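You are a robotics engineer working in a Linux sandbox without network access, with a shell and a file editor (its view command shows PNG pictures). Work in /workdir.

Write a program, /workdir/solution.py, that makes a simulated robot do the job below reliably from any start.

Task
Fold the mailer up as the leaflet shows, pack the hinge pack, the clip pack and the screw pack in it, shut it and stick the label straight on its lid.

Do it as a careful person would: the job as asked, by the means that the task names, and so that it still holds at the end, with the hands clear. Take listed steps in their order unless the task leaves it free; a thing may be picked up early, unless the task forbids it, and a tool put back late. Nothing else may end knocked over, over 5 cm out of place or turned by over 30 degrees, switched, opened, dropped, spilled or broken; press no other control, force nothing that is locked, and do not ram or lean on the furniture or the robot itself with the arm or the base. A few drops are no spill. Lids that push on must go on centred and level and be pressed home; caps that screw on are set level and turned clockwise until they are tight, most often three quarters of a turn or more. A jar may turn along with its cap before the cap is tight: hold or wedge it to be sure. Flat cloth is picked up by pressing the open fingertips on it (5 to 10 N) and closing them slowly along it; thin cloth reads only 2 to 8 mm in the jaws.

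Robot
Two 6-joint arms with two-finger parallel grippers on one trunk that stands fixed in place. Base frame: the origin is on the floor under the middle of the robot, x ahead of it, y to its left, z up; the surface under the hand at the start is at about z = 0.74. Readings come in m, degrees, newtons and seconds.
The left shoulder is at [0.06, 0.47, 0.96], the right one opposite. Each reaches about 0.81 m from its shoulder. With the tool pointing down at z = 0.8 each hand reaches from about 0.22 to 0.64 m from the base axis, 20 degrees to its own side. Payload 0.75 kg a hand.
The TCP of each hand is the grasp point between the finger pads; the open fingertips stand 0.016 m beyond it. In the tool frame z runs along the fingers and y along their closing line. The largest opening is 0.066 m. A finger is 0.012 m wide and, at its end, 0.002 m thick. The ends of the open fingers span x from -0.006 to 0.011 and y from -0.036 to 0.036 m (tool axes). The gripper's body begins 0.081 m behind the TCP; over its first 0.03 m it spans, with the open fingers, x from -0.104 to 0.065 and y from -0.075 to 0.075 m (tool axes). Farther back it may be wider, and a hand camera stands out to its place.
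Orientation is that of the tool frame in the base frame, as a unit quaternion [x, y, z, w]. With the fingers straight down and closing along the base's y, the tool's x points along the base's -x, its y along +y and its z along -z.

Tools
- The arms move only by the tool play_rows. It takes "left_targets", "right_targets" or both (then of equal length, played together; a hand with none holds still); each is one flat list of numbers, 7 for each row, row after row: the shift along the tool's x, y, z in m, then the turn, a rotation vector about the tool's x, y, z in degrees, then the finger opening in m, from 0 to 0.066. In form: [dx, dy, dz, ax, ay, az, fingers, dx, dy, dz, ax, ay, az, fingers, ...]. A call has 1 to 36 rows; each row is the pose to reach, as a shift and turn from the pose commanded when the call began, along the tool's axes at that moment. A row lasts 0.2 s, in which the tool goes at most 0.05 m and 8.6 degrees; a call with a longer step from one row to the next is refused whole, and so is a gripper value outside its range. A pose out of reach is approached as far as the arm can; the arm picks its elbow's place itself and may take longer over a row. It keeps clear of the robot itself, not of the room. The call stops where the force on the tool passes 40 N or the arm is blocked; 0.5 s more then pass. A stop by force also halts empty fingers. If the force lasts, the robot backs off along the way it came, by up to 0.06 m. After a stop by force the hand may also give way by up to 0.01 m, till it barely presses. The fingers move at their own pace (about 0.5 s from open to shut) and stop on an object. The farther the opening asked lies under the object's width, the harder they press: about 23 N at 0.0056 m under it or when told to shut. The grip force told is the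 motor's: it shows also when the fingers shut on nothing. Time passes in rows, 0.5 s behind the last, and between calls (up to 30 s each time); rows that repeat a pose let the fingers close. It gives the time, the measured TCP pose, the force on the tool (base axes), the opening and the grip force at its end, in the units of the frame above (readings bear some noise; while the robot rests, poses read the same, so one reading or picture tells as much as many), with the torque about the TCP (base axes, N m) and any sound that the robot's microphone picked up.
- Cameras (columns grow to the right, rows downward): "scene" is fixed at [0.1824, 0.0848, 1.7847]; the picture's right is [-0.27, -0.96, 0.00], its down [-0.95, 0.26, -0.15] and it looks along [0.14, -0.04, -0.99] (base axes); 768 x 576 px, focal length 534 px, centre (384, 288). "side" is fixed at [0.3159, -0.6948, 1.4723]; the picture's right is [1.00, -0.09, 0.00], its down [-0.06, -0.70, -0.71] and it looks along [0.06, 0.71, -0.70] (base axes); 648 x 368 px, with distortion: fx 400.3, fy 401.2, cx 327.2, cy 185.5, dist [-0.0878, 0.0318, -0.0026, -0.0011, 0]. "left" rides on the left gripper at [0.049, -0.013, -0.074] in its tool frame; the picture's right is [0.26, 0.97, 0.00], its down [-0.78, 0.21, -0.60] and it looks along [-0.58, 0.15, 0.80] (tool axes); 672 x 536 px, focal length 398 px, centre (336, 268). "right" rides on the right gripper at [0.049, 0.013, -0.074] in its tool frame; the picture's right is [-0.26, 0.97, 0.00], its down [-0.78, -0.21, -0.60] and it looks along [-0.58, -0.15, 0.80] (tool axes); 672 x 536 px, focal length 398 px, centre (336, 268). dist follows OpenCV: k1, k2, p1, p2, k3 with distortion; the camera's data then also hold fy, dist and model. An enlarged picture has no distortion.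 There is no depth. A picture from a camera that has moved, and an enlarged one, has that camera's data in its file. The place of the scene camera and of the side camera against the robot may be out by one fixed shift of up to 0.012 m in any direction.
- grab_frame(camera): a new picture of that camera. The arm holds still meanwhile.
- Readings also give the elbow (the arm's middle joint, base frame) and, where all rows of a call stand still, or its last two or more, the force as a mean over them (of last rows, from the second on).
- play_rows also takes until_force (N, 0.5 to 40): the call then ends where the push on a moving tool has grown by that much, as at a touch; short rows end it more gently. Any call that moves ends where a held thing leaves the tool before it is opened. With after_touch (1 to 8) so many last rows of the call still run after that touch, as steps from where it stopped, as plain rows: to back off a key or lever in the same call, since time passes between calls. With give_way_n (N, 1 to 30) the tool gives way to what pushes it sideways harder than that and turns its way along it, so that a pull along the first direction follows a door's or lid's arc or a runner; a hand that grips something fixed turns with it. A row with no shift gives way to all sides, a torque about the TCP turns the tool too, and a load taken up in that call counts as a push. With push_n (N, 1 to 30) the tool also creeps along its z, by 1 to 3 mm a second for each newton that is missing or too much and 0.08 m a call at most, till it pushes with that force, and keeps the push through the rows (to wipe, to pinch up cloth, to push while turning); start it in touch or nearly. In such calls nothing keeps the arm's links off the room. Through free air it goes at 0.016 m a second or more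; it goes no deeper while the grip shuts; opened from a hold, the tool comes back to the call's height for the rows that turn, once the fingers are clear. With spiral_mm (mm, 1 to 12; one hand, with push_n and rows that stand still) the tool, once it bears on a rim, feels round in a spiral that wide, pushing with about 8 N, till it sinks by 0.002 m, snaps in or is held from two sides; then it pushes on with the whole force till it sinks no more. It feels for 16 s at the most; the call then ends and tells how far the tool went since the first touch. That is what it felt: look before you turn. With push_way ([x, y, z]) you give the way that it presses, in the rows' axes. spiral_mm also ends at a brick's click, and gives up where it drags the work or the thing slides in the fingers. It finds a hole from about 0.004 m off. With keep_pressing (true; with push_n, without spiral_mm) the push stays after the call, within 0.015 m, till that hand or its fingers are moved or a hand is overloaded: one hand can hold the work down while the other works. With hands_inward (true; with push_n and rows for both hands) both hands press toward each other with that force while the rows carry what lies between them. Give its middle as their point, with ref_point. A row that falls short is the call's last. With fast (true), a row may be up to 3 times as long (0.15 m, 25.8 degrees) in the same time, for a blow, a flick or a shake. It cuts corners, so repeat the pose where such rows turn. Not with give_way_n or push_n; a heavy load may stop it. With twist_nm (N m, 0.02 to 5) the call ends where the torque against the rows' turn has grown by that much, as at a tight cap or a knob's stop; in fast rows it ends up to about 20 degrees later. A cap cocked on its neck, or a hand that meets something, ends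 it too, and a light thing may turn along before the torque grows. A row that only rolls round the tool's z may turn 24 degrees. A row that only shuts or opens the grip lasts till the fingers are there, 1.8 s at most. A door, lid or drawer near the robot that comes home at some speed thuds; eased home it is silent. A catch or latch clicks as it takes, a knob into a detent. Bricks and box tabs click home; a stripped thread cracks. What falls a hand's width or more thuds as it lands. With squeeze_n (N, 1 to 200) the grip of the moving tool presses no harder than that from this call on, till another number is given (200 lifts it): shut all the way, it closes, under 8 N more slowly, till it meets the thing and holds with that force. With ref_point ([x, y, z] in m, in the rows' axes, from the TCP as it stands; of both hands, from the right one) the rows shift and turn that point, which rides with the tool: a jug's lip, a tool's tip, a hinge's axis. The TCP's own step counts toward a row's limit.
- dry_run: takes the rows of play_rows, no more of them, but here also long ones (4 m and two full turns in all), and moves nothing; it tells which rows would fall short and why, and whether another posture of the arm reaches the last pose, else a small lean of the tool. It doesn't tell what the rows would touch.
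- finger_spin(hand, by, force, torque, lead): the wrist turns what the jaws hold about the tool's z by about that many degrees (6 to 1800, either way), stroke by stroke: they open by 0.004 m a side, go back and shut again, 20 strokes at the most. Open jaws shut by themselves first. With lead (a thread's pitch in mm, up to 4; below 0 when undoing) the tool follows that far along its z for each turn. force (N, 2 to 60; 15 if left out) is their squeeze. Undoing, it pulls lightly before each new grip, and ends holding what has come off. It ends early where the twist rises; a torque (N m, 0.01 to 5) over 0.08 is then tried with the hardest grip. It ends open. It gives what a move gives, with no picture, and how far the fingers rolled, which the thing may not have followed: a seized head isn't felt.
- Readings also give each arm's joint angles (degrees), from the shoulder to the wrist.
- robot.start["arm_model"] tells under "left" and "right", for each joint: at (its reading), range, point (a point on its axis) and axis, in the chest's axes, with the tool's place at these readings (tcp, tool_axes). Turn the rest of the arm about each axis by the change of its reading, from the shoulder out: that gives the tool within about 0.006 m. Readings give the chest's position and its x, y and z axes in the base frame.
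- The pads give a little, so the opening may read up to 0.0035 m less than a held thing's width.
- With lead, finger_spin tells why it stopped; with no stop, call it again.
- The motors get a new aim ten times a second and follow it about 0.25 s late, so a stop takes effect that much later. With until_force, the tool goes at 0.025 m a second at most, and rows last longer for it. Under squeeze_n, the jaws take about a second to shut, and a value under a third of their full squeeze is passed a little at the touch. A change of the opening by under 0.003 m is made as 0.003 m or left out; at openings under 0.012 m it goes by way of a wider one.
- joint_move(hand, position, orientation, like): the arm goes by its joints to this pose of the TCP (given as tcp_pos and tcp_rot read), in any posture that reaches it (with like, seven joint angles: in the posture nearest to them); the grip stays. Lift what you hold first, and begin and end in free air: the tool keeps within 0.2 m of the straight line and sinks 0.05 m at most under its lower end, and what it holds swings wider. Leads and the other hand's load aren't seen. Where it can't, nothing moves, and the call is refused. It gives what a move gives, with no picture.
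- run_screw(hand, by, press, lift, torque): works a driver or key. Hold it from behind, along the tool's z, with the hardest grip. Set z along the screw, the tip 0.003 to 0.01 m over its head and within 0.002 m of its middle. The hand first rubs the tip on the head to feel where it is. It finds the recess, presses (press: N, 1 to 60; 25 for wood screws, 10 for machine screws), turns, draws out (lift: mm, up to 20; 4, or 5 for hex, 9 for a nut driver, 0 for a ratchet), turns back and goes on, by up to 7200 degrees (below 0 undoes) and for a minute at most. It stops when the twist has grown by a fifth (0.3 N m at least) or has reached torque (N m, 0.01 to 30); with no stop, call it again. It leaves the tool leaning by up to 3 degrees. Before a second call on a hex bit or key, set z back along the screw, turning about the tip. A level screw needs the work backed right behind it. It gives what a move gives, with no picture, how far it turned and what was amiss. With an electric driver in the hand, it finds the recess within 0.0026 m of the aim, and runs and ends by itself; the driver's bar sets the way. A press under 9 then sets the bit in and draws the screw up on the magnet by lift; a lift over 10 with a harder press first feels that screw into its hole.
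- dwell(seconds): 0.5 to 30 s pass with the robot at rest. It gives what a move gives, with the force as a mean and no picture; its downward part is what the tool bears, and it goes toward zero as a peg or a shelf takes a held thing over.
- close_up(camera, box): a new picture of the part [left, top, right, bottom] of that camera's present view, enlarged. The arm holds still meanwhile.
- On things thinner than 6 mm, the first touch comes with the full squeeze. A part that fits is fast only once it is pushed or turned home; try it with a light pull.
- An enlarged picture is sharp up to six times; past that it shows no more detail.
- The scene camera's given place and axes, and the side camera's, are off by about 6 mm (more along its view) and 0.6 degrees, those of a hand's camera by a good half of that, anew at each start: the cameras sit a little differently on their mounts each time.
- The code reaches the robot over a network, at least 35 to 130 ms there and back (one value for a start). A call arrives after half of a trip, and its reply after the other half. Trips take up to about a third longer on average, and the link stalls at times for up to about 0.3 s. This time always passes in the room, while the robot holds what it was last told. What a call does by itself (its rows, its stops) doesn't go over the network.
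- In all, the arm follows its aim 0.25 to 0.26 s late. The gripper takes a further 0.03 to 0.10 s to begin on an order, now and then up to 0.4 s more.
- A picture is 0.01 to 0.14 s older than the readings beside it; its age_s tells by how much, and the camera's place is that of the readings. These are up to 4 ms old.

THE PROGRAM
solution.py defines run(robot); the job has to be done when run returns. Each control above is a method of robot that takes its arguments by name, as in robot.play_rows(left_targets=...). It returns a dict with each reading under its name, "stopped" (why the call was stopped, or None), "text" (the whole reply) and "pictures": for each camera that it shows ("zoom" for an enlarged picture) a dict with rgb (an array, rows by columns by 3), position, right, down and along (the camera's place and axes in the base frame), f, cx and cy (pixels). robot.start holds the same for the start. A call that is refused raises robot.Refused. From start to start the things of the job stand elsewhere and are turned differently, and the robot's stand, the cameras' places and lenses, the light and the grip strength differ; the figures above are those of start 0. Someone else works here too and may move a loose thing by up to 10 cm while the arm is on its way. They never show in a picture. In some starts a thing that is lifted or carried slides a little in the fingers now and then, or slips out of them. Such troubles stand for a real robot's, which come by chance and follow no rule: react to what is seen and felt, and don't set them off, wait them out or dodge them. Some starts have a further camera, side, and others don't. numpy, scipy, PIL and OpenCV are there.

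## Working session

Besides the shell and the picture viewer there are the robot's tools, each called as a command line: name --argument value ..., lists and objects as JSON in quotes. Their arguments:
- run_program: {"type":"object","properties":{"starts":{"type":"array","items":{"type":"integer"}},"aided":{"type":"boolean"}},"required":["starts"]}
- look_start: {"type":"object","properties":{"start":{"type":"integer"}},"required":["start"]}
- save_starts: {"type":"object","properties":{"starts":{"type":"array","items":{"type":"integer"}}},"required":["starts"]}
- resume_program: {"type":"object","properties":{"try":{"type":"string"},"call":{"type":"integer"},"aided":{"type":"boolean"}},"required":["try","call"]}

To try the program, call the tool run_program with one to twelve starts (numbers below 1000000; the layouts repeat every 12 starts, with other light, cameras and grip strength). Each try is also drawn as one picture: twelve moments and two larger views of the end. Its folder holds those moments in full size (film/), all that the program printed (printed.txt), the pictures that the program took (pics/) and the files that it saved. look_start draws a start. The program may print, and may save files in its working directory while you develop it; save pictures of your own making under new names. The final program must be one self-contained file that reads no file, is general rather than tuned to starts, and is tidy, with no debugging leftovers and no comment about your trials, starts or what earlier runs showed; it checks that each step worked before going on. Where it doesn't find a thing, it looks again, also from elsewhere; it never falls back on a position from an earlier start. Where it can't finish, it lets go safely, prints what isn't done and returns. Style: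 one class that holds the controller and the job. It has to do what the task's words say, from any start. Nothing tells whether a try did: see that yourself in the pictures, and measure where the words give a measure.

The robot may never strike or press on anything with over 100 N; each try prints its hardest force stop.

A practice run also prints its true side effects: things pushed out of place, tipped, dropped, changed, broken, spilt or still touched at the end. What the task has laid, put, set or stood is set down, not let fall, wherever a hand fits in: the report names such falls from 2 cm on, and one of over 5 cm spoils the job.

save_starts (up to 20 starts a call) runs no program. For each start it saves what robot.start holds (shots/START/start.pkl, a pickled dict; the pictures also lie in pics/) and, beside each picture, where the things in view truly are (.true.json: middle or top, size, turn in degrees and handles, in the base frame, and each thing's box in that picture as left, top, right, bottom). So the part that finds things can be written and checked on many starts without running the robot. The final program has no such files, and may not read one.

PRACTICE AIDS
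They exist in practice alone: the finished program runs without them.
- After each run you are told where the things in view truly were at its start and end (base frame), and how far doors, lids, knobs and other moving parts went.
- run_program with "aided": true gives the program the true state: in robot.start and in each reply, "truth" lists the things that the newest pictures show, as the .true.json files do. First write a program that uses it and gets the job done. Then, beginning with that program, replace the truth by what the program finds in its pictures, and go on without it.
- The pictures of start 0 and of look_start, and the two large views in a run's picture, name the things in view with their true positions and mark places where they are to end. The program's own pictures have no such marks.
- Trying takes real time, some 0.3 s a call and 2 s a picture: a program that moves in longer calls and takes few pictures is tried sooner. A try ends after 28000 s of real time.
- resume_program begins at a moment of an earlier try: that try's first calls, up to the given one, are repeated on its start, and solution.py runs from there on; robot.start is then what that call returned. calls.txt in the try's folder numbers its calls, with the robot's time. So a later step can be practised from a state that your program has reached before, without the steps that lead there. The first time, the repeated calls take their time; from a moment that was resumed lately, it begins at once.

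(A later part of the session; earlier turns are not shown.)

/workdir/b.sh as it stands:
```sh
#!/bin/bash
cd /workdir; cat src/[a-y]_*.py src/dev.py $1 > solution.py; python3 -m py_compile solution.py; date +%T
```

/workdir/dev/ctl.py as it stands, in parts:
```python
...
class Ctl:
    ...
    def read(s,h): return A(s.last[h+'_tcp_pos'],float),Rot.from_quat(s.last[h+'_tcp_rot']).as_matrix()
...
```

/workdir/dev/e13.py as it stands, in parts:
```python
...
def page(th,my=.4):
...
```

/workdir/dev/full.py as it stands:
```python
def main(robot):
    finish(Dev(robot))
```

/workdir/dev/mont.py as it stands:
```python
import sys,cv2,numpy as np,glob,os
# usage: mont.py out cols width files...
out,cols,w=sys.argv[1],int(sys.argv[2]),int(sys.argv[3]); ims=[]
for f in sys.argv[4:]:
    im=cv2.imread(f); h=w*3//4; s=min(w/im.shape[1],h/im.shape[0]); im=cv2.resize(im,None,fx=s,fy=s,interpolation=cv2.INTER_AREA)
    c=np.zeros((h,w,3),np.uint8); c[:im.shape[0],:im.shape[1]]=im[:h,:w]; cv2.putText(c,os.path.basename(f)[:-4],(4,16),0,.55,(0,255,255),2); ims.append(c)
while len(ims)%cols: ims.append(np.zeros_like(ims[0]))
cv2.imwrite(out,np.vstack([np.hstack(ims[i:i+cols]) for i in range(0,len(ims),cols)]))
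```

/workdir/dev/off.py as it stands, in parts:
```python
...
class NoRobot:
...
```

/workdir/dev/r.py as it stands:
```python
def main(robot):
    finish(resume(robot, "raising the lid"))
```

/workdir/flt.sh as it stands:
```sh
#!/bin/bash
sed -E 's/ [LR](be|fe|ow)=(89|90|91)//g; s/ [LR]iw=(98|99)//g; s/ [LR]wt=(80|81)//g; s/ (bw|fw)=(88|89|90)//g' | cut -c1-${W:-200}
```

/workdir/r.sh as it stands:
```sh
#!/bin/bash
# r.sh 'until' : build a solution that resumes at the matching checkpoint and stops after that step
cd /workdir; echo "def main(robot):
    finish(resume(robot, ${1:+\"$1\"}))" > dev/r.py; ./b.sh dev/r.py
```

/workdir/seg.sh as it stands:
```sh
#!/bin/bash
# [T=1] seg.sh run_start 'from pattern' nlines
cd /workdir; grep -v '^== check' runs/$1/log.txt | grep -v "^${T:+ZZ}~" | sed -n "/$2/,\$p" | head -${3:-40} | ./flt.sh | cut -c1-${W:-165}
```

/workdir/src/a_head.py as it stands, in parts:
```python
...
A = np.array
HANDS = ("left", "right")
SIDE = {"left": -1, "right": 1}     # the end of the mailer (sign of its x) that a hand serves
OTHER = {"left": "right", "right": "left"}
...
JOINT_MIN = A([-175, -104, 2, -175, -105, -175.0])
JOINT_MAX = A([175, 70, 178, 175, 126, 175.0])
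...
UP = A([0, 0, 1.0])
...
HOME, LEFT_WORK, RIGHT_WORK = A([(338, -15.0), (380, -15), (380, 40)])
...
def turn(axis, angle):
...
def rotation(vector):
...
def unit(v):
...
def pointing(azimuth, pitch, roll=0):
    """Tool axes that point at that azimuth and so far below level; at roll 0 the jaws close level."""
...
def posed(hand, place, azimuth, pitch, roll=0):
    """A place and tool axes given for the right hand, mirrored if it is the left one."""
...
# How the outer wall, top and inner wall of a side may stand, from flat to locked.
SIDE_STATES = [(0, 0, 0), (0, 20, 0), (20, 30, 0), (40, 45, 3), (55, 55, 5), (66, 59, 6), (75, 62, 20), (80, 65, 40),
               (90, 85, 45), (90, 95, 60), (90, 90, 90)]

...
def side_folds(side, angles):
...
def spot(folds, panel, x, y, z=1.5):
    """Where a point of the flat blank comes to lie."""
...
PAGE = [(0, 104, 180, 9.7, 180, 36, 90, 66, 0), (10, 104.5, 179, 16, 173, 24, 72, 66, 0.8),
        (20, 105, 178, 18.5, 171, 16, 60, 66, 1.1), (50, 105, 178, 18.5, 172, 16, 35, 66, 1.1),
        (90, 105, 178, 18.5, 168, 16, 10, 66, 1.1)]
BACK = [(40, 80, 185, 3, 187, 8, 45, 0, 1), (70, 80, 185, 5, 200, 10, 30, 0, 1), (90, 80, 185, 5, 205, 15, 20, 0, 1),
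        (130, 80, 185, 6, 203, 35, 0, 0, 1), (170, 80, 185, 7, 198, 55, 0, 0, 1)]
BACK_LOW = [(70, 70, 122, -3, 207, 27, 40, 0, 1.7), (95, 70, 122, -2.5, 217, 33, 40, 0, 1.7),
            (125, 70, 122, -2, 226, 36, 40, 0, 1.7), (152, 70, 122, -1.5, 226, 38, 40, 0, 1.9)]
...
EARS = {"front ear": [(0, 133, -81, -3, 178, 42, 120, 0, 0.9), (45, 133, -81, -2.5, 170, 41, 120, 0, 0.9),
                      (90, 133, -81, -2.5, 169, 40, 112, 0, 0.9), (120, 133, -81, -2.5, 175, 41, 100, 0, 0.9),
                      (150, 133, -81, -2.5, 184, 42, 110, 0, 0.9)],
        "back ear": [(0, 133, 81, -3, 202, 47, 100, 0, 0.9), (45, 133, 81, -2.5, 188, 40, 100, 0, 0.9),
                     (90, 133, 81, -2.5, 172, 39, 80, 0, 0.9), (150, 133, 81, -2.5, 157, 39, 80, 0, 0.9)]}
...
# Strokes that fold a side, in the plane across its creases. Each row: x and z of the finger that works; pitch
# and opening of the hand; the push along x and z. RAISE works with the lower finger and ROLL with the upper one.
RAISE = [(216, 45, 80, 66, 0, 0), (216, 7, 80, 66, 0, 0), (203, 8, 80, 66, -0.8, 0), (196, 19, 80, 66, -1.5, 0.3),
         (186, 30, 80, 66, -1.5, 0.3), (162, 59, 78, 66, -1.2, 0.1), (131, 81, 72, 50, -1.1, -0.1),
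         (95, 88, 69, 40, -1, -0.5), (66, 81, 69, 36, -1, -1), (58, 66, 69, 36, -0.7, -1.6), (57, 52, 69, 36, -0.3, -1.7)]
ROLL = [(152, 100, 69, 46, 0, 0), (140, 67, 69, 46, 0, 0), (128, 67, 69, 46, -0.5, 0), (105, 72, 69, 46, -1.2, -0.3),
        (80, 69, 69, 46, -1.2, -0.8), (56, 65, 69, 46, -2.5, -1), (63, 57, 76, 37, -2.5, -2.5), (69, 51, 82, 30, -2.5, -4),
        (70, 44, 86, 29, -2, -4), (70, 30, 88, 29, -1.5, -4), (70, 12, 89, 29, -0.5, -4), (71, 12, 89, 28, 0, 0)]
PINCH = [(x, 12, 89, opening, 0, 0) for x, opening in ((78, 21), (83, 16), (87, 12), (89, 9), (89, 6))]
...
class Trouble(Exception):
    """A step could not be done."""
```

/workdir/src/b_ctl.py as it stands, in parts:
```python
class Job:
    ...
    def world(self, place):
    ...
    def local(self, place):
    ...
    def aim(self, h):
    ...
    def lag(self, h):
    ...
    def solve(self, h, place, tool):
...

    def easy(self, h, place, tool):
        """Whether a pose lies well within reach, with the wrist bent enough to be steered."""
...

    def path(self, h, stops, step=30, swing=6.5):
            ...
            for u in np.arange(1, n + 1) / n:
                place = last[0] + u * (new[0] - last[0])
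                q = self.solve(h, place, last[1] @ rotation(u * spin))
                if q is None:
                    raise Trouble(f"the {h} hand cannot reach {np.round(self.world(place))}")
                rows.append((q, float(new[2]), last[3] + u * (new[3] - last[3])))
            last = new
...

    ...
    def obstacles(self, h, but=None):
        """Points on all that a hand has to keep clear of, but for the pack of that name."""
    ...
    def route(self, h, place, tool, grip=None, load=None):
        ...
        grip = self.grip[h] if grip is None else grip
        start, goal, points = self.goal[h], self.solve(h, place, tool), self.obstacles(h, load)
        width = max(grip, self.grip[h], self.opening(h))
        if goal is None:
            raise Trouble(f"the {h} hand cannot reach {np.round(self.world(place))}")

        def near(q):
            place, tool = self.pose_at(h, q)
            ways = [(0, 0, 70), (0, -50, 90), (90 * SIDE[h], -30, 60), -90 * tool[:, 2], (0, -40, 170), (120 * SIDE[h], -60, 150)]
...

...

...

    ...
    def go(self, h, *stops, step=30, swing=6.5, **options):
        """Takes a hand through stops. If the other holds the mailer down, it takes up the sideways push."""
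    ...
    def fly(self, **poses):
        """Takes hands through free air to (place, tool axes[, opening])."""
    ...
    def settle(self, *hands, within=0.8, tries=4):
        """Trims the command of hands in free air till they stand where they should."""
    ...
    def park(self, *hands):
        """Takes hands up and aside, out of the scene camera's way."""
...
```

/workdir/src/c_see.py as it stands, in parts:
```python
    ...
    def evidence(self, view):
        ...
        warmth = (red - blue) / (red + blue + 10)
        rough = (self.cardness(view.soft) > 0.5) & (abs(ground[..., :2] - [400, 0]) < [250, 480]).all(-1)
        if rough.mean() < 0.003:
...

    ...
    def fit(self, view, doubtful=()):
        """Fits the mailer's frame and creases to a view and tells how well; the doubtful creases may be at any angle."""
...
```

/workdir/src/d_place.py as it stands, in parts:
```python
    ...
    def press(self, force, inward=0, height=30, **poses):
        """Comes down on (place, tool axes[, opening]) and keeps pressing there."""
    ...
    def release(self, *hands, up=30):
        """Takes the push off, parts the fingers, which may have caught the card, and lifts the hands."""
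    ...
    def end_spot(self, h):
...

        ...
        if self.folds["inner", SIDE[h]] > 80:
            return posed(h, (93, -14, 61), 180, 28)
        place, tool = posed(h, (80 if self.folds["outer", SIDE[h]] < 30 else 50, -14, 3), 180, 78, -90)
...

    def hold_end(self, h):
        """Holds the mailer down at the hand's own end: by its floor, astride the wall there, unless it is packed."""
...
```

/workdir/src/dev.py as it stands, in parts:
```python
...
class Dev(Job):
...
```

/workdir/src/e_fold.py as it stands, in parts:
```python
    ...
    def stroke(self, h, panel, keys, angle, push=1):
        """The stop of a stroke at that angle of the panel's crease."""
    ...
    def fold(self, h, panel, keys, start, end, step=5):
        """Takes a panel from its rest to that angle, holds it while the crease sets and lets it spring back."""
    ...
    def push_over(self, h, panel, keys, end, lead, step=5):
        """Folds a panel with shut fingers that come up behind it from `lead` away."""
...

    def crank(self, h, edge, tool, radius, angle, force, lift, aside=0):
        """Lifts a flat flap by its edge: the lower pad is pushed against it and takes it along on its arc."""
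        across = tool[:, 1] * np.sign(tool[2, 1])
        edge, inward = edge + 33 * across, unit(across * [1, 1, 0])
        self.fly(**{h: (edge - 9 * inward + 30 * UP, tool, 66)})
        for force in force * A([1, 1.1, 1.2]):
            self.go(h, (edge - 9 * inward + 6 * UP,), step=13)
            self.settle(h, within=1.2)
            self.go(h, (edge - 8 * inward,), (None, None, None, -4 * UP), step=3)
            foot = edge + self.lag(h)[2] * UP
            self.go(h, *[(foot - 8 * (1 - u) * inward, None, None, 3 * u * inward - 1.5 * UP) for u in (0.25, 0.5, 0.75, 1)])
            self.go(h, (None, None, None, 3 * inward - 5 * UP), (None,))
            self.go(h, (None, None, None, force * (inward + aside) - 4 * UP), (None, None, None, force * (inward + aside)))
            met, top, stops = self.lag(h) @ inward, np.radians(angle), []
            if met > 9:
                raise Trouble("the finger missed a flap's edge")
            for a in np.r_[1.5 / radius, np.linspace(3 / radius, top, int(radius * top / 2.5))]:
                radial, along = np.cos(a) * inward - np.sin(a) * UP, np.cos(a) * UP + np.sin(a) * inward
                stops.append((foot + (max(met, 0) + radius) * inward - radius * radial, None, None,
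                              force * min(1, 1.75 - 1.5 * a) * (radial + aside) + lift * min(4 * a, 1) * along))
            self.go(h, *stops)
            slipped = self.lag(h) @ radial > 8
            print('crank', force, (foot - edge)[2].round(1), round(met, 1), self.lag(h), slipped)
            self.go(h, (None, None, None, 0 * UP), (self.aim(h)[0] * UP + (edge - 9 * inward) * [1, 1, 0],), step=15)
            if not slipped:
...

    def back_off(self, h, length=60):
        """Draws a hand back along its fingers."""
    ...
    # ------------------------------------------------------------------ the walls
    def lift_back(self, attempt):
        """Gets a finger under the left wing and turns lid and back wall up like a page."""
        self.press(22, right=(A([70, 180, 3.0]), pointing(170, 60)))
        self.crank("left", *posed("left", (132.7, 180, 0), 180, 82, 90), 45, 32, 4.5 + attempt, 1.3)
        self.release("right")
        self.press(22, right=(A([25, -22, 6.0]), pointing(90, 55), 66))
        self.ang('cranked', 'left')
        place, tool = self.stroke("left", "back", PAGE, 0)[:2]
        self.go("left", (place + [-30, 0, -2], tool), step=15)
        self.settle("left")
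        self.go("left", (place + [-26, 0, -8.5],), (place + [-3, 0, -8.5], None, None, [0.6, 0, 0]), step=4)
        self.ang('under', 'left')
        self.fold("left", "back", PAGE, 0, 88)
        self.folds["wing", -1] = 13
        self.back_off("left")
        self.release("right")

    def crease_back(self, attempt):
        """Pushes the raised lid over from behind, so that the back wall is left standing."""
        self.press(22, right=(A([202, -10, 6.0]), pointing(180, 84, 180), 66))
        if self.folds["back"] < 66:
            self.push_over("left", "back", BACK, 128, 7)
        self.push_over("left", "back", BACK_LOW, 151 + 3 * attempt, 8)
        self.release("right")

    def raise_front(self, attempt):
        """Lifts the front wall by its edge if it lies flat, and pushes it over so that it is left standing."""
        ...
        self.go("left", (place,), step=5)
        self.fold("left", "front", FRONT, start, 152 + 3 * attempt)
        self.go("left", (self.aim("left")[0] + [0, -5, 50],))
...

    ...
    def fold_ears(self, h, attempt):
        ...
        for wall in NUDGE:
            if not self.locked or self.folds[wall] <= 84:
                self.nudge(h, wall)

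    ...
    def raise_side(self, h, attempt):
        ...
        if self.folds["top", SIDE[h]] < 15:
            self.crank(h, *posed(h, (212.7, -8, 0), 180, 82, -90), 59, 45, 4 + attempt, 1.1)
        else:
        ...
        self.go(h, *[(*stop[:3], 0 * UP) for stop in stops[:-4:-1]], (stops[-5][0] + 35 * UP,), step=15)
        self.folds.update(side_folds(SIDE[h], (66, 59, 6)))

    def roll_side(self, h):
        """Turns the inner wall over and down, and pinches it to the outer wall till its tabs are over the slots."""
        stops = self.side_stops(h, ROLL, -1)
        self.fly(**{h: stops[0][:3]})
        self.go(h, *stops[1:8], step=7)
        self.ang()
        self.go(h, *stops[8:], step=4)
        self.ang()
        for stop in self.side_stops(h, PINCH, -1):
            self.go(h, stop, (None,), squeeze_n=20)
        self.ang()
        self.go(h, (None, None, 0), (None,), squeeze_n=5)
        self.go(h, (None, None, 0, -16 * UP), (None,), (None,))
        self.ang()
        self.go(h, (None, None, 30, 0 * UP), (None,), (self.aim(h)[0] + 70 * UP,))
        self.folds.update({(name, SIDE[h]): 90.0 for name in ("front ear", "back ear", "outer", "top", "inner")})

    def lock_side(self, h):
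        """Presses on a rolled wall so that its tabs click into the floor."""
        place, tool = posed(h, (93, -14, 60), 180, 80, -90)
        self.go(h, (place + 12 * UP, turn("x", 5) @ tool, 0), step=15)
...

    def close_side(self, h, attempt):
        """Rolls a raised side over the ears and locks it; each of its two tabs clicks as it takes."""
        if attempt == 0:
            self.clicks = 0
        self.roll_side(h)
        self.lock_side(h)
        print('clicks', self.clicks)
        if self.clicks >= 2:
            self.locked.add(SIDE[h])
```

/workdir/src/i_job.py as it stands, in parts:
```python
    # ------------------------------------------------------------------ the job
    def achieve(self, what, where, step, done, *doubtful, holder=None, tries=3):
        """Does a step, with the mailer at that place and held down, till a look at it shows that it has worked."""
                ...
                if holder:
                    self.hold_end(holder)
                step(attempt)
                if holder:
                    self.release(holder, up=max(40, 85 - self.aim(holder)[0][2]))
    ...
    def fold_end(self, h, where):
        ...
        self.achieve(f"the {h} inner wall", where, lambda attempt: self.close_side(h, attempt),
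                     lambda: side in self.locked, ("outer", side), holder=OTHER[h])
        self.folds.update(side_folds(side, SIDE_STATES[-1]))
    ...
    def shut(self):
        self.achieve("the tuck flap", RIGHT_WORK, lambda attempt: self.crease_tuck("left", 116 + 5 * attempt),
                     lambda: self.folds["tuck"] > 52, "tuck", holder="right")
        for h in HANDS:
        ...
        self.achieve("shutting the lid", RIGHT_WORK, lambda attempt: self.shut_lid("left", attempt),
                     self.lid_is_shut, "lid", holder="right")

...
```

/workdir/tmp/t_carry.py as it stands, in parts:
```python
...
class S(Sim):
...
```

```bash
cd /workdir && cat dev/sim.py dev/off.py; cat tmp/t_lid.py | head -40; ./seg.sh 091_start3 'right side wall 0' 14
```

```text
exec(open('/workdir/dev/geo.py').read())
class Sim(Job):
    """kinematic dry run: prints low clearances per call"""
    lim=9; verbose=0
    def __init__(s,x=380,folds=None):
        super().__init__(NoRobot(0)); s.origin=A([x,-15,740.]); s.yaw=-90.; s.folds={**dict.fromkeys(list(PANELS)[1:],0.),**(folds or {})}; s.moving=(); s.on=False; s.t=0
        s.adrift=set(); s.park(*HANDS); s.on=True
    def call(s,name,**a): s.t+=a.get('seconds',0); return {'stopped':None,'text':''}
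    def joints(s,h): return s.goal[h] if h in s.goal else super().joints(h)
    def opening(s,h): return s.grip[h]
    def ang(s,*a): pass
    def show(s,*a): pass
    def snap(s,*a,**k): pass
    def drag(s,*a,**k):
        on=s.on; s.on=False; super().drag(*a,**k); s.on=on
    def fold(s,h,panel,*a,**k):
        s.moving=(nm(panel),); s.mv=(h,panel,s.folds[panel],A([s.stroke(h,panel,a[0],x)[0] for x in range(-40,170)])); s.top=-99
        super().fold(h,panel,*a,**k); s.moving=()
    def play(s,plans,ways=None,**o):
        import inspect
        who='<'.join(f'{f.function}:{f.lineno}' if f.function not in('go','fly') else f.function for f in inspect.stack()[1:4])
        worst={}; n=max(map(len,plans.values())); s.t+=.2*n+.6
        for k in range(n):
            for h,p in plans.items(): s.goal[h],s.grip[h],s.push[h]=p[min(k,len(p)-1)]
            if not s.on: continue
            if s.moving:
                hh,pn,r0,P=s.mv; x=norm(P-s.aim(hh)[0]).argmin()-40; s.top=max(s.top,x); s.folds[pn]=max(x,r0,SET*s.top)
            for h in plans:
                if len(plans)==2 and s.push[h][2]<-10 and n>1 and norm(plans[h][0][0]-plans[h][-1][0])<1e-6: continue
                q=s.goal[h]; c,_=clear(s,h,*s.aim(h),s.grip[h],s.folds,skip=14,other=(*s.aim(OTHER[h]),s.grip[OTHER[h]]),lim=s.lim+6)
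                for x in ('sing','joint','REACH'): c.pop(x,0)
                c={a:v for a,v in c.items() if (v[0]<s.lim or a in('stand','leaflet','hand')) and not(a in s.moving)}
                if q[4]<24: c['q4']=(round(q[4]),'')
                m=np.minimum(q-JOINT_MIN,JOINT_MAX-q); m[2]=q[2]-24
                if m.min()<7: c['joint']=(round(m.min()),int(m.argmin()))
                for a,v in c.items():
                    if v[0]<worst.get((h[0],a),(99,))[0]: worst[h[0],a]=(*v,f'{k+1}/{n}')
        if worst or s.verbose: print(who,' '.join(f'{h}:{a}={v[0]}({v[1]},{v[2]})' for (h,a),v in worst.items()), *([s.goal[h].round() for h in plans] if s.verbose or 1 else []))
# offline helper: exec the sources
import glob,sys,os,builtins
src=''.join(open(f).read() for f in sorted(glob.glob('/workdir/src/[a-y]_*.py')))+open('/workdir/src/dev.py').read()
exec(compile(src,'solution','exec'),globals())
print=builtins.print
class NoRobot:
    def __init__(s,n): s.start=pickle.load(open(f'/workdir/shots/{n%12}/start.pkl','rb'))
exec(open('/workdir/dev/vfit.py').read().split("if __name__")[0])
ims=[]
for f in ['084_start4/g05_lid.pkl','084_start4/g01_lid.pkl']:
    d=undump('/workdir/runs/'+f); J.origin,J.yaw,J.folds,J.table=d['origin'],d['yaw'],dict(d['folds']),d['table']
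    v=d['view']; face,dashes,hidden=J.evidence(v); cut=(np.maximum(face,0)+np.minimum(dashes,2.5)-.8); area=(norm(J.origin-v.place)/v.f)**2
    q=J.fit(v,('lid',)); print(f,round(q,2),round(J.folds['lid']),round(J.folds['tuck']),d['true'].get('lid'),d['true'].get('tuck'))
    st={"x": J.origin[0], "y": J.origin[1], "yaw": J.yaw, **J.folds}
    print('   ',[(l,t,round(area*(lambda im:face[im==1].sum()+cut[im==2].sum())(J.sketch(v,{**st,'lid':l,'tuck':t})))) for l,t in ((90,88),(82,88),(74,88),(66,88),(60,60),(52,60),(47,66),(30,66),(10,66),(0,66))])
    ims+=[overlay(J,v),cv2.cvtColor(((face+.5)*255).astype(np.uint8),cv2.COLOR_GRAY2BGR)]
sheet(ims,2)
===== the right side wall 0 431 721.3
crank 4.0 -1.0 -0.1 [ 1.25 -2.03 -0.88] False
  ## cranked box [-3.  2.  1.] 1 tilt 0  Rbe=88 Rfe=92 Riw=10
  ## raised box [-3.  2.  1.] 1 tilt 0  Rbe=88 Rfe=92
  ## look box [-3.  2.  1.] 1 tilt 0  Llidwing=11 Riw=8
     fit 0.953 [376.4  37. ] -89.7 front=89 back=88 outerR=1 topR=8(0) innerR=-1(8)
===== the right side wall 1 456 770.2
crank 5.0 -1.1 2.8 [-5.67 -1.82  0.53] False
  ## cranked box [-2.  2.  1.] 0 tilt 0  Rbe=88 Rfe=92 Riw=13 Rwt=3
  ## raised box [-3.  2.  1.] 1 tilt 0  Rfe=92 Riw=29 Rwt=74
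  ## look box [-3.  2.  1.] 1 tilt 0  Llidwing=11 Riw=15 Rwt=41
     fit 0.684 [376.3  36.9] -89.8 front=89 back=88 outerR=54 topR=49(41) innerR=1(15)
  ## look box [-3.  1.  1.] 1 tilt 0  Llidwing=11 Riw=15 Rwt=41
     fit 0.965 [376.5  37. ] -89.7 front=89 back=88 outerR=48 topR=59(41) innerR=1(15)
```

```bash
cd /workdir && cat > dev/reach.py <<'E'
exec(open('/workdir/dev/off.py').read())
import copy
class K(Job):
    def __init__(s,where,yaw=-90,folds={}):
        super().__init__(NoRobot(0)); s.origin=A([*where,740.]); s.yaw=yaw; s.folds.update(folds); s.adrift=set(); s.rec=[]; s.park(*HANDS); s.rec=[]
    def call(s,name,**a): return {'stopped':None,'text':''}
    def joints(s,h): return s.goal[h] if h in s.goal else super().joints(h)
    def opening(s,h): return s.grip[h]
    def ang(s,*a): pass
    show=ang
    def route(s,h,place,tool,grip=None,load=None):
        q=s.solve(h,place,tool)
        if q is None: raise Trouble('reach')
        return [(q,s.grip[h] if grip is None else grip,np.zeros(3))]
    def play(s,plans,ways=None,**o):
        for h,p in plans.items():
            for r in p: s.rec.append((h,r[0]))
            s.goal[h],s.grip[h],s.push[h]=p[-1]
W={'front':91,'back':88}
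E2={**W,**{(n,m):85 for n in EARS for m in (-1,1)}}
L={**E2,**side_folds(-1,(90,90,90))}; T={**L,**side_folds(1,(90,90,90))}
def held(h,f):
    def g(j): j.hold_end(h); f(j)
    return g
STEPS={'lift':(HOME,{},lambda j:j.lift_back(0)),'front':(LEFT_WORK,{'back':46},lambda j:j.raise_front(0)),'back':(LEFT_WORK,{'back':46,'front':91},lambda j:j.crease_back(0)),
'earsL':(LEFT_WORK,W,held('right',lambda j:j.fold_ears('left',0))),'sideL':(LEFT_WORK,E2,held('right',lambda j:(j.raise_side('left',0),j.close_side('left',0)))),
'earsR':(RIGHT_WORK,{**W,**side_folds(-1,(90,90,90))},held('left',lambda j:j.fold_ears('right',0))),'sideR':(RIGHT_WORK,L,held('left',lambda j:(j.raise_side('right',0),j.close_side('right',0)))),
'tuck':(RIGHT_WORK,T,lambda j:j.crease_tuck('left',116)),'wingL':(RIGHT_WORK,T,lambda j:j.crease_wing('left',170)),'wingR':(RIGHT_WORK,T,lambda j:j.crease_wing('right',170)),'shut':(RIGHT_WORK,T,lambda j:j.shut_lid('left',0))}
if __name__=='__main__':
  print=builtins.print
  for name,(where,folds,f) in STEPS.items():
    if sys.argv[1:] and name not in sys.argv[1:]: continue
    o=[]
    for d in [(0,0,0),(12,0,0),(-12,0,0),(0,12,0),(0,-12,0),(0,0,4),(0,0,-4),(25,0,0)]:
        j=K(where+d[:2],-90+d[2],folds); sv=sys.stdout; sys.stdout=open(os.devnull,'w')
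        try: f(j); Q=A([q for h,q in j.rec]); r=f"{Q[:,2].min():3.0f}/{abs(Q[:,4]).min():2.0f}/{np.delete(np.minimum(Q-JOINT_MIN,JOINT_MAX-Q),2,1).min():2.0f}"
        except Trouble as t: r='   FAIL  '
        sys.stdout=sv; o.append(r)
    print(f'{name:6}',' '.join(o))
E
echo "q2min/q4min/jointmargin: nominal, +x12, -x12, +y12, -y12, +4deg, -4deg, +x25"; python3 dev/reach.py
```

```text
q2min/q4min/jointmargin: nominal, +x12, -x12, +y12, -y12, +4deg, -4deg, +x25
lift    41/40/ 8  33/42/ 4  48/38/10  46/41/10  35/40/ 5  51/41/12  28/36/ 2    FAIL  
front   42/32/ 9  39/33/ 7  45/32/ 9  49/31/11  33/33/ 5  36/35/ 6  47/29/11  34/33/ 6
back    56/36/ 5  50/37/ 3  61/34/ 7  58/36/ 6  54/35/ 4  66/38/ 9    FAIL      FAIL  
earsL   57/25/ 8  51/24/ 5  62/25/10  59/26/ 9  55/23/ 6  66/24/12  43/26/ 2  43/24/ 2
sideL   84/29/13  82/30/13  86/28/14  87/29/10  81/29/16  85/26/20  84/31/ 7  79/32/12
earsR   51/22/ 5  45/22/ 2  57/22/ 7  48/21/ 3  54/23/ 6    FAIL    61/21/10    FAIL  
sideR   77/30/18  75/31/18  80/29/19  74/30/21  81/29/16  77/33/12  78/27/25  72/32/17
tuck   100/41/22  97/42/23 103/41/20 102/43/23  99/40/20 105/39/15  96/45/27  94/42/25
wingL   63/43/15  61/42/15  65/44/13  58/44/14  68/42/15  64/43/15  59/43/11  58/41/14
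wingR   64/34/14  58/34/13  68/35/12  62/33/13  65/36/15  50/35/10  74/35/ 4  52/33/10
shut    48/32/28  43/32/26  53/32/30  53/31/30  43/33/26  51/35/29  46/29/27  37/31/23
```

```bash
cd /workdir && ./seg.sh 091_start0 'raising the lid 1' 9; ls runs/091_start0/film; sed -n 129,170p runs/091_start0/calls.txt | tr '\n' ';'; python3 - <<'E'
import cv2,numpy as np,glob
a=cv2.imread('/workdir/runs/091_start0/s01_back.png'); b=cv2.imread(glob.glob('/workdir/runs/093_start0/s001_cranked_scene.png')[0]); c=cv2.imread('/workdir/runs/093_start0/s001_cranked_left.png'); d=cv2.imread('/workdir/runs/093_start0/s002_under_left.png')
a=cv2.resize(a[60:330,140:500],(768,576),interpolation=cv2.INTER_CUBIC)
cv2.imwrite('/workdir/tmp/p1.png',a); cv2.imwrite('/workdir/tmp/p2.png',b); cv2.imwrite('/workdir/tmp/p3.png',c); cv2.imwrite('/workdir/tmp/p4.png',d)
E
python3 dev/mont.py tmp/a.png 4 450 tmp/p[1-4].png
```

```text
===== raising the lid 1 170 218.4
crank 5.5 -2.3 -0.6 [ 29.82 -20.4    6.78] True
Trouble with raising the lid: the finger missed a flap's edge
  ## look box [ 3. -9.  2.] -1 tilt 0  
     fit 0.906 [345.5  -6.9] -88.3 front=5 back=-1
===== raising the lid 2 199 259.5
Trouble with raising the lid: the finger missed a flap's edge
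  ## look box [ 3. -9.  2.] 0 tilt 0  
     fit 0.899 [345.   -6.1] -88.0 front=5 back=-0
00_0s.png
01_22s.png
02_47s.png
03_68s.png
04_87s.png
05_112s.png
06_134s.png
07_144s.png
08_172s.png
09_209s.png
10_259s.png
11_287s.png
129 147.2 s play_rows;130 148.2 s play_rows;131 149.0 s play_rows;132 149.8 s play_rows;133 150.6 s play_rows;134 151.4 s play_rows;135 153.4 s play_rows;136 155.8 s play_rows;137 156.8 s play_rows;138 157.6 s play_rows;139 158.4 s play_rows;140 159.2 s play_rows;141 159.9 s play_rows;142 161.3 s play_rows;143 162.7 s play_rows;144 163.7 s play_rows;145 164.7 s play_rows;146 167.6 s play_rows;147 169.0 s play_rows;148 171.8 s play_rows;149 176.6 s play_rows;150 177.6 s play_rows;151 179.6 s play_rows;152 181.8 s play_rows;153 182.6 s play_rows;154 183.4 s play_rows;155 184.2 s play_rows;156 185.0 s play_rows;157 187.2 s play_rows;158 195.1 s play_rows;159 195.8 s play_rows;160 196.8 s play_rows;161 197.8 s play_rows;162 198.8 s play_rows;163 208.4 s dwell;164 208.5 s grab_frame;165 211.7 s play_rows;166 212.9 s play_rows;167 215.5 s play_rows;168 218.4 s play_rows;169 218.5 s close_up;170 219.8 s grab_frame;
```

View /workdir/tmp/a.png

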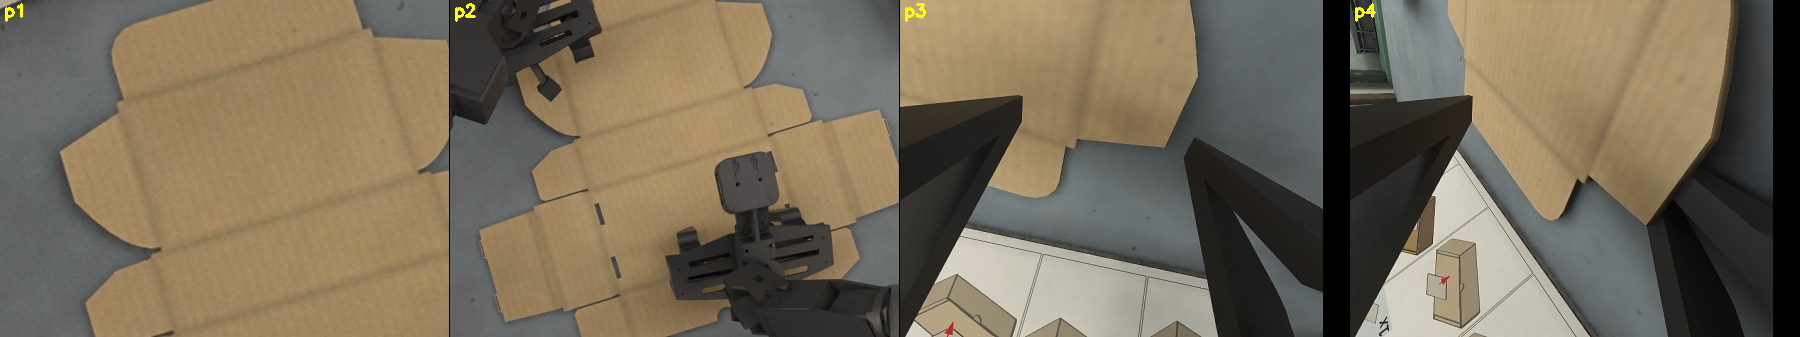

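```bash
cd /workdir && cat > dev/ed.py <<'E'
def sub(f,a,b,n=1):
    p='/workdir/src/'+f+'.py'; s=open(p).read()
    assert s.count(a)>=1 and (n==0 or s.count(a)==n),(f,a[:60],s.count(a))
    open(p,'w').write(s.replace(a,b))
def func(f,name,new):
    import re
    p='/workdir/src/'+f+'.py'; s=open(p).read()
    m=re.search(r'^    def '+name+r'\(.*?(?=^    def |^    @|^    # ---|\Z)',s,re.S|re.M); assert m,name
    last=m.end()==len(s)
    open(p,'w').write(s[:m.start()]+(new.strip('\n')+('\n' if last else '\n\n') if new.strip() else '')+s[m.end():])
E
python3 - <<'E'
exec(open('/workdir/dev/ed.py').read())
func('e_fold','crank','''
    def crank(self, h, edge, tool, radius, angle, force, lift, aside=0):
        """Lifts a flat flap by its edge: the lower pad is pushed against it and takes it along on its arc."""
        across = tool[:, 1] * np.sign(tool[2, 1])
        edge, inward = edge + 33 * across, unit(across * [1, 1, 0])
        self.fly(**{h: (edge - 9 * inward + 30 * UP, tool, 66)})
        self.go(h, (edge - 9 * inward + 6 * UP,), step=13)
        self.settle(h, within=1.2)
        self.go(h, (edge - 8 * inward,), (None, None, None, -4 * UP), step=3)
        foot = edge + self.lag(h)[2] * UP
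        self.go(h, *[(foot - 8 * (1 - u) * inward, None, None, 3 * u * inward - 1.5 * UP) for u in (0.25, 0.5, 0.75, 1)])
        self.go(h, (None, None, None, 3 * inward - 5 * UP), (None,))
        self.go(h, (None, None, None, force * (inward + aside) - 4 * UP), (None, None, None, force * (inward + aside)))
        met, top, stops = self.lag(h) @ inward, np.radians(angle), []
        if met > 9:
            raise Trouble("the finger missed a flap's edge")
        for a in np.r_[1.5 / radius, np.linspace(3 / radius, top, int(radius * top / 2.5))]:
            radial, along = np.cos(a) * inward - np.sin(a) * UP, np.cos(a) * UP + np.sin(a) * inward
            stops.append((foot + (max(met, 0) + radius) * inward - radius * radial, None, None,
                          force * min(1, 1.75 - 1.5 * a) * (radial + aside) + lift * min(4 * a, 1) * along))
        self.go(h, *stops)
        print('crank', force, (foot - edge)[2].round(1), round(met, 1), self.lag(h))
        self.go(h, (None, None, None, 0 * UP), (self.aim(h)[0] * UP + (edge - 9 * inward) * [1, 1, 0],), step=15)
''')
func('e_fold','lift_back','''
    def lift_back(self, attempt):
        """Gets a finger under the left wing and turns lid and back wall up like a page."""
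        if attempt == 2 or not self.folds["wing", -1]:
            self.press(22, right=(A([70, 180, 3.0]), pointing(170, 60)))
            self.crank("left", *posed("left", (132.7, 180, 0), 180, 82, 90), 45, 34, 4.5, 1.3)
            self.folds["wing", -1] = 14
            self.release("right")
        self.press(22, right=(A([25, -22, 6.0]), pointing(90, 55), 66))
        self.ang('cranked', 'left')
        place, tool = self.stroke("left", "back", PAGE, 0)[:2]
        self.go("left", (place + [-30, 0, -2], tool), step=15)
        self.settle("left", within=1.5)
        self.go("left", (place + [-29, 0, -9],), (None, None, None, -3 * UP), step=4)
        self.go("left", (place + [-3, 0, self.lag("left")[2] - 9], None, None, [1, 0, -0.3]), step=4)
        self.ang('under', 'left')
        self.fold("left", "back", PAGE, 0, 88)
        self.back_off("left")
        self.release("right")
''')
sub('e_fold','''        self.go("left", (place + [-30, 0, -2], tool), step=15)
        self.settle("left", within=1.5)''','''        self.fly(left=(place + [-36, 0, 12], tool, 66))
        self.go("left", (place + [-30, 0, -2],), step=15)
        self.settle("left", within=1.5)''')
sub('e_fold','''        if self.folds["back"] < 66:
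            self.push_over("left", "back", BACK, 128, 7)
        self.push_over("left", "back", BACK_LOW, 151 + 3 * attempt, 8)''','''        if self.folds["back"] < 66:
            self.push_over("left", "back", BACK, 128, 7)
        self.push_over("left", "back", BACK_LOW, 151 + 2 * min(attempt, 2), 8)''')
sub('e_fold','''FRONT, start, 152 + 3 * attempt)''','''FRONT, start, 152 + 4 * (start > 66))''')
sub('e_fold','''            if not self.locked or self.folds[wall] <= 84:''','''            if not self.locked or self.folds[wall] <= 84:''')
sub('e_fold','59, 45, 4 + attempt, 1.1)','59, 45, 4 + min(attempt, 2) / 2, 1.1)')
sub('e_fold','side_folds(SIDE[h], (66, 59, 6))','side_folds(SIDE[h], (50, 42, 18))')
func('e_fold','roll_side','''
    def roll_side(self, h):
        """Turns the inner wall over and down, and pinches it to the outer wall till its tabs are over the slots."""
        tip = spot(self.folds, ("inner", SIDE[h]), 212.7 * SIDE[h], 0)
        stops = self.side_stops(h, (ROLL_LOW if tip[2] < 78 and abs(tip[0]) < 100 else ROLL_HIGH) + ROLL, -1)
        print('tip', tip)
        self.fly(**{h: stops[0][:3]})
        self.go(h, *stops[1:-4], step=7)
        self.ang('rolled')
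        self.go(h, *stops[-4:], step=4)
        self.ang('down')
        for stop in self.side_stops(h, PINCH, -1):
            self.go(h, stop, (None,), squeeze_n=20)
        self.ang('pinched')
        self.go(h, (None, None, 0), (None,), squeeze_n=5)
        self.go(h, (None, None, 0, -16 * UP), *[(None,)] * 5)
        self.ang('pushed')
        self.go(h, (None, None, None, 0 * UP), (None,), (None, None, 30), (None,), (self.aim(h)[0] + 70 * UP,))
        self.folds.update({(name, SIDE[h]): 90.0 for name in ("front ear", "back ear", "outer", "top", "inner")})
''')
func('e_fold','lock_side','''
    def lock_side(self, h, force):
        """Presses on a rolled wall so that its tabs click into the floor."""
        place, tool = posed(h, (93, -14, 60), 180, 80, -90)
        self.fly(**{h: (place + 22 * UP, turn("x", 5) @ tool, 0)})
        self.go(h, (place + 10 * UP,))
        self.settle(h, within=1.2)
        self.go(h, (place,), (place - 2 * UP, None, None, -force * UP), *[(None,)] * 4, step=4)
        self.ang('locked')
        self.release(h, up=60)
''')
func('e_fold','close_side','''
    def close_side(self, h, attempt):
        """Rolls a raised side over the ears and locks it; if its two tabs weren't heard, it is pressed once more."""
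        standing = self.folds["outer", SIDE[h]] > 80
        self.locked.discard(SIDE[h])
        if not standing:
            self.clicks = 0
            if not self.locked:
                self.nudge(h, "back")
            self.roll_side(h)
        self.lock_side(h, 20 if standing else 15)
        print('clicks', self.clicks)
        if standing or self.clicks >= 2:
            self.locked.add(SIDE[h])
''')
sub('i_job','''lambda: side in self.locked, ("outer", side), holder=OTHER[h])''','''lambda: side in self.locked and self.folds["outer", side] > 80, ("outer", side), holder=OTHER[h])''')
sub('i_job','holder=None, tries=3','holder=None, tries=4')
sub('a_head','''RAISE = [(216, 45, 80, 66, 0, 0), (216, 7, 80, 66, 0, 0), (203, 8, 80, 66, -0.8, 0), (196, 19, 80, 66, -1.5, 0.3),''',
'''RAISE = [(218, 45, 80, 66, 0, 0), (218, 4, 80, 66, 0, 0), (203, 3, 80, 66, -1.2, 0), (196, 17, 80, 66, -1.5, 0.3),''')
sub('a_head','''ROLL = [(152, 100, 69, 46, 0, 0), (140, 67, 69, 46, 0, 0), (128, 67, 69, 46, -0.5, 0), (105, 72, 69, 46, -1.2, -0.3),
        (80, 69, 69, 46, -1.2, -0.8), (56, 65, 69, 46, -2.5, -1), (63, 57, 76, 37, -2.5, -2.5), (69, 51, 82, 30, -2.5, -4),
''','''ROLL_HIGH = [(152, 100, 69, 46, 0, 0), (140, 67, 69, 46, 0, 0), (128, 67, 69, 46, -0.5, 0), (105, 72, 69, 46, -1.2, -0.3),
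             (80, 69, 69, 46, -1.2, -0.8)]
ROLL_LOW = [(115, 120, 55, 66, 0, 0), (80, 69, 55, 66, 0, 0), (62, 70, 55, 66, -1.5, 0), (47, 71, 55, 66, -2.5, 0)]
ROLL = [(56, 65, 69, 46, -2.5, -1), (63, 57, 76, 37, -2.5, -2.5), (69, 51, 82, 30, -2.5, -4),
''')
sub('a_head','''RAISE works with the lower finger and ROLL with the upper one.''','''RAISE works with the lower finger and the others with the upper
# one. ROLL is led into by ROLL_HIGH, or by ROLL_LOW if the inner wall has been turned over before.''')
sub('a_head','''[(0, 0, 0), (0, 20, 0), (20, 30, 0), (40, 45, 3), (55, 55, 5), (66, 59, 6), (75, 62, 20), (80, 65, 40),
               (90, 85, 45), (90, 95, 60), (90, 90, 90)]''','''[(0, 0, 0), (0, 0, 25), (0, 20, 10), (20, 30, 10), (35, 38, 15), (50, 38, 10), (50, 42, 20), (50, 46, 40),
               (50, 46, 65), (65, 50, 20), (65, 50, 60), (90, 90, 90)]''')
# reach
sub('b_ctl','''    def easy(self''','''    def reach(self, h, place, tool):
        """Joint angles for a pose; at the end of the arm's reach the tool leans a little, away from the shoulder."""
        lean = unit(np.cross(tool[:, 2], place - self.local([60, -470 * SIDE[h], 960])))
        for angle in np.arange(0, 12, 0.5):
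            q = self.solve(h, place, rotation(angle * lean) @ tool)
            if q is not None:
                return q
        raise Trouble(f"the {h} hand cannot reach {np.round(self.world(place))}")

    def easy(self''')
sub('b_ctl','''                place = last[0] + u * (new[0] - last[0])
                q = self.solve(h, place, last[1] @ rotation(u * spin))
                if q is None:
                    raise Trouble(f"the {h} hand cannot reach {np.round(self.world(place))}")
''','''                q = self.reach(h, last[0] + u * (new[0] - last[0]), last[1] @ rotation(u * spin))
''')
sub('b_ctl','''self.goal[h], self.solve(h, place, tool), self.obstacles(h, load)''','''self.goal[h], self.reach(h, place, tool), self.obstacles(h, load)''')
sub('b_ctl','''        if goal is None:
            raise Trouble(f"the {h} hand cannot reach {np.round(self.world(place))}")

        def near''','''
        def near''')
# holder, side looks
sub('d_place','''            return posed(h, (93, -14, 61), 180, 28)''','''            return posed(h, (91 if self.folds["wing", 1] > 60 and self.folds["lid"] < 68 else 86, -14, 61), 180, 28)''')
sub('c_see','''(abs(ground[..., :2] - [400, 0]) < [250, 480]).all(-1)''','''((abs(ground[..., :2] - [400, 0]) < [250, 480]).all(-1) | bool(view.hand))''')
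func('g_shut','lid_is_shut','''
    def look_aside(self, panel, y, z, pitch):
        """Measures a crease from the left side, as a view from above does not show how high its panel stands."""
        self.fly(left=(*posed("left", (190, y, z), 180, pitch), 66))
        self.call("dwell", seconds=0.5)
        frame = self.origin, self.yaw
        self.fit(self.hand_view("left"), [panel])
        self.origin, self.yaw = frame
        return self.folds[panel]

    def lid_is_shut(self):
        return self.folds["lid"] > 40 and self.look_aside("lid", -25, 135, 55) > 78
''')
sub('i_job','''lambda: self.folds["tuck"] > 52, "tuck", holder="right")''','''lambda: self.look_aside("tuck", 45, 170, 50) > 50, holder="right")''')
sub('i_job','''                    self.hold_end(holder)
''','''                    self.hold_end(holder)
                    self.ang('held', holder)
''')
E
cat >> src/dev.py <<'E'
def _aside(j,panel,*a):
    before=j.folds[panel]; r=Job.look_aside(j,panel,*a)
    if panel=='tuck' and j.T and before>50: j.folds[panel]=before; return before
    return r
Dev.look_aside=_aside
E
sed -i 's/    def route(s,h,place,tool,grip=None,load=None):/    def route(s,h,place,tool,grip=None,load=None):\n        s.reach(h,place,tool)/; s/        q=s.solve(h,place,tool)$/        q=s.reach(h,place,tool)/' dev/reach.py; python3 dev/reach.py; ./r.sh 'inner wall'
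```

```text
lift    41/40/ 8  33/42/ 4  47/38/10  46/41/10  35/40/ 5  50/41/12  27/36/ 1  25/44/ 0
front   42/32/ 9  39/33/ 7  45/32/ 9  49/31/11  33/33/ 5  36/35/ 6  47/29/11  34/33/ 6
back    56/36/ 5  50/37/ 3  61/34/ 7  58/36/ 6  54/35/ 4  66/38/ 9  42/34/ 0  42/38/ 0
earsL   57/25/ 8  51/24/ 5  62/25/10  59/26/ 9  55/23/ 6  66/24/12  43/26/ 2  43/24/ 2
sideL   57/29/ 8  51/30/ 5  62/28/10  59/28/ 9  55/29/ 6  66/26/12  43/31/ 2  43/31/ 2
earsR   51/22/ 5  45/22/ 2  57/22/ 7  48/21/ 3  54/23/ 6  36/24/ 0  61/21/10  36/22/ 0
sideR   51/30/ 5  45/31/ 2  57/29/ 7  48/30/ 3  54/29/ 6  36/33/ 0  61/27/10  36/32/ 0
tuck   100/41/22  97/42/23 103/41/20 102/43/23  99/40/20 105/39/15  96/45/27  94/42/25
wingL   63/43/15  61/42/15  65/44/13  58/44/14  68/42/15  64/43/15  59/43/11  58/41/14
wingR   64/34/14  58/34/13  68/35/12  62/33/13  65/36/15  50/35/10  74/35/ 4  52/33/10
shut    48/32/28  43/32/26  53/32/30  53/31/30  43/33/26  51/35/29  46/29/27  37/31/23
13:11:44
```

```bash
cd /workdir; ./b.sh dev/full.py
```

```text
13:11:53
```

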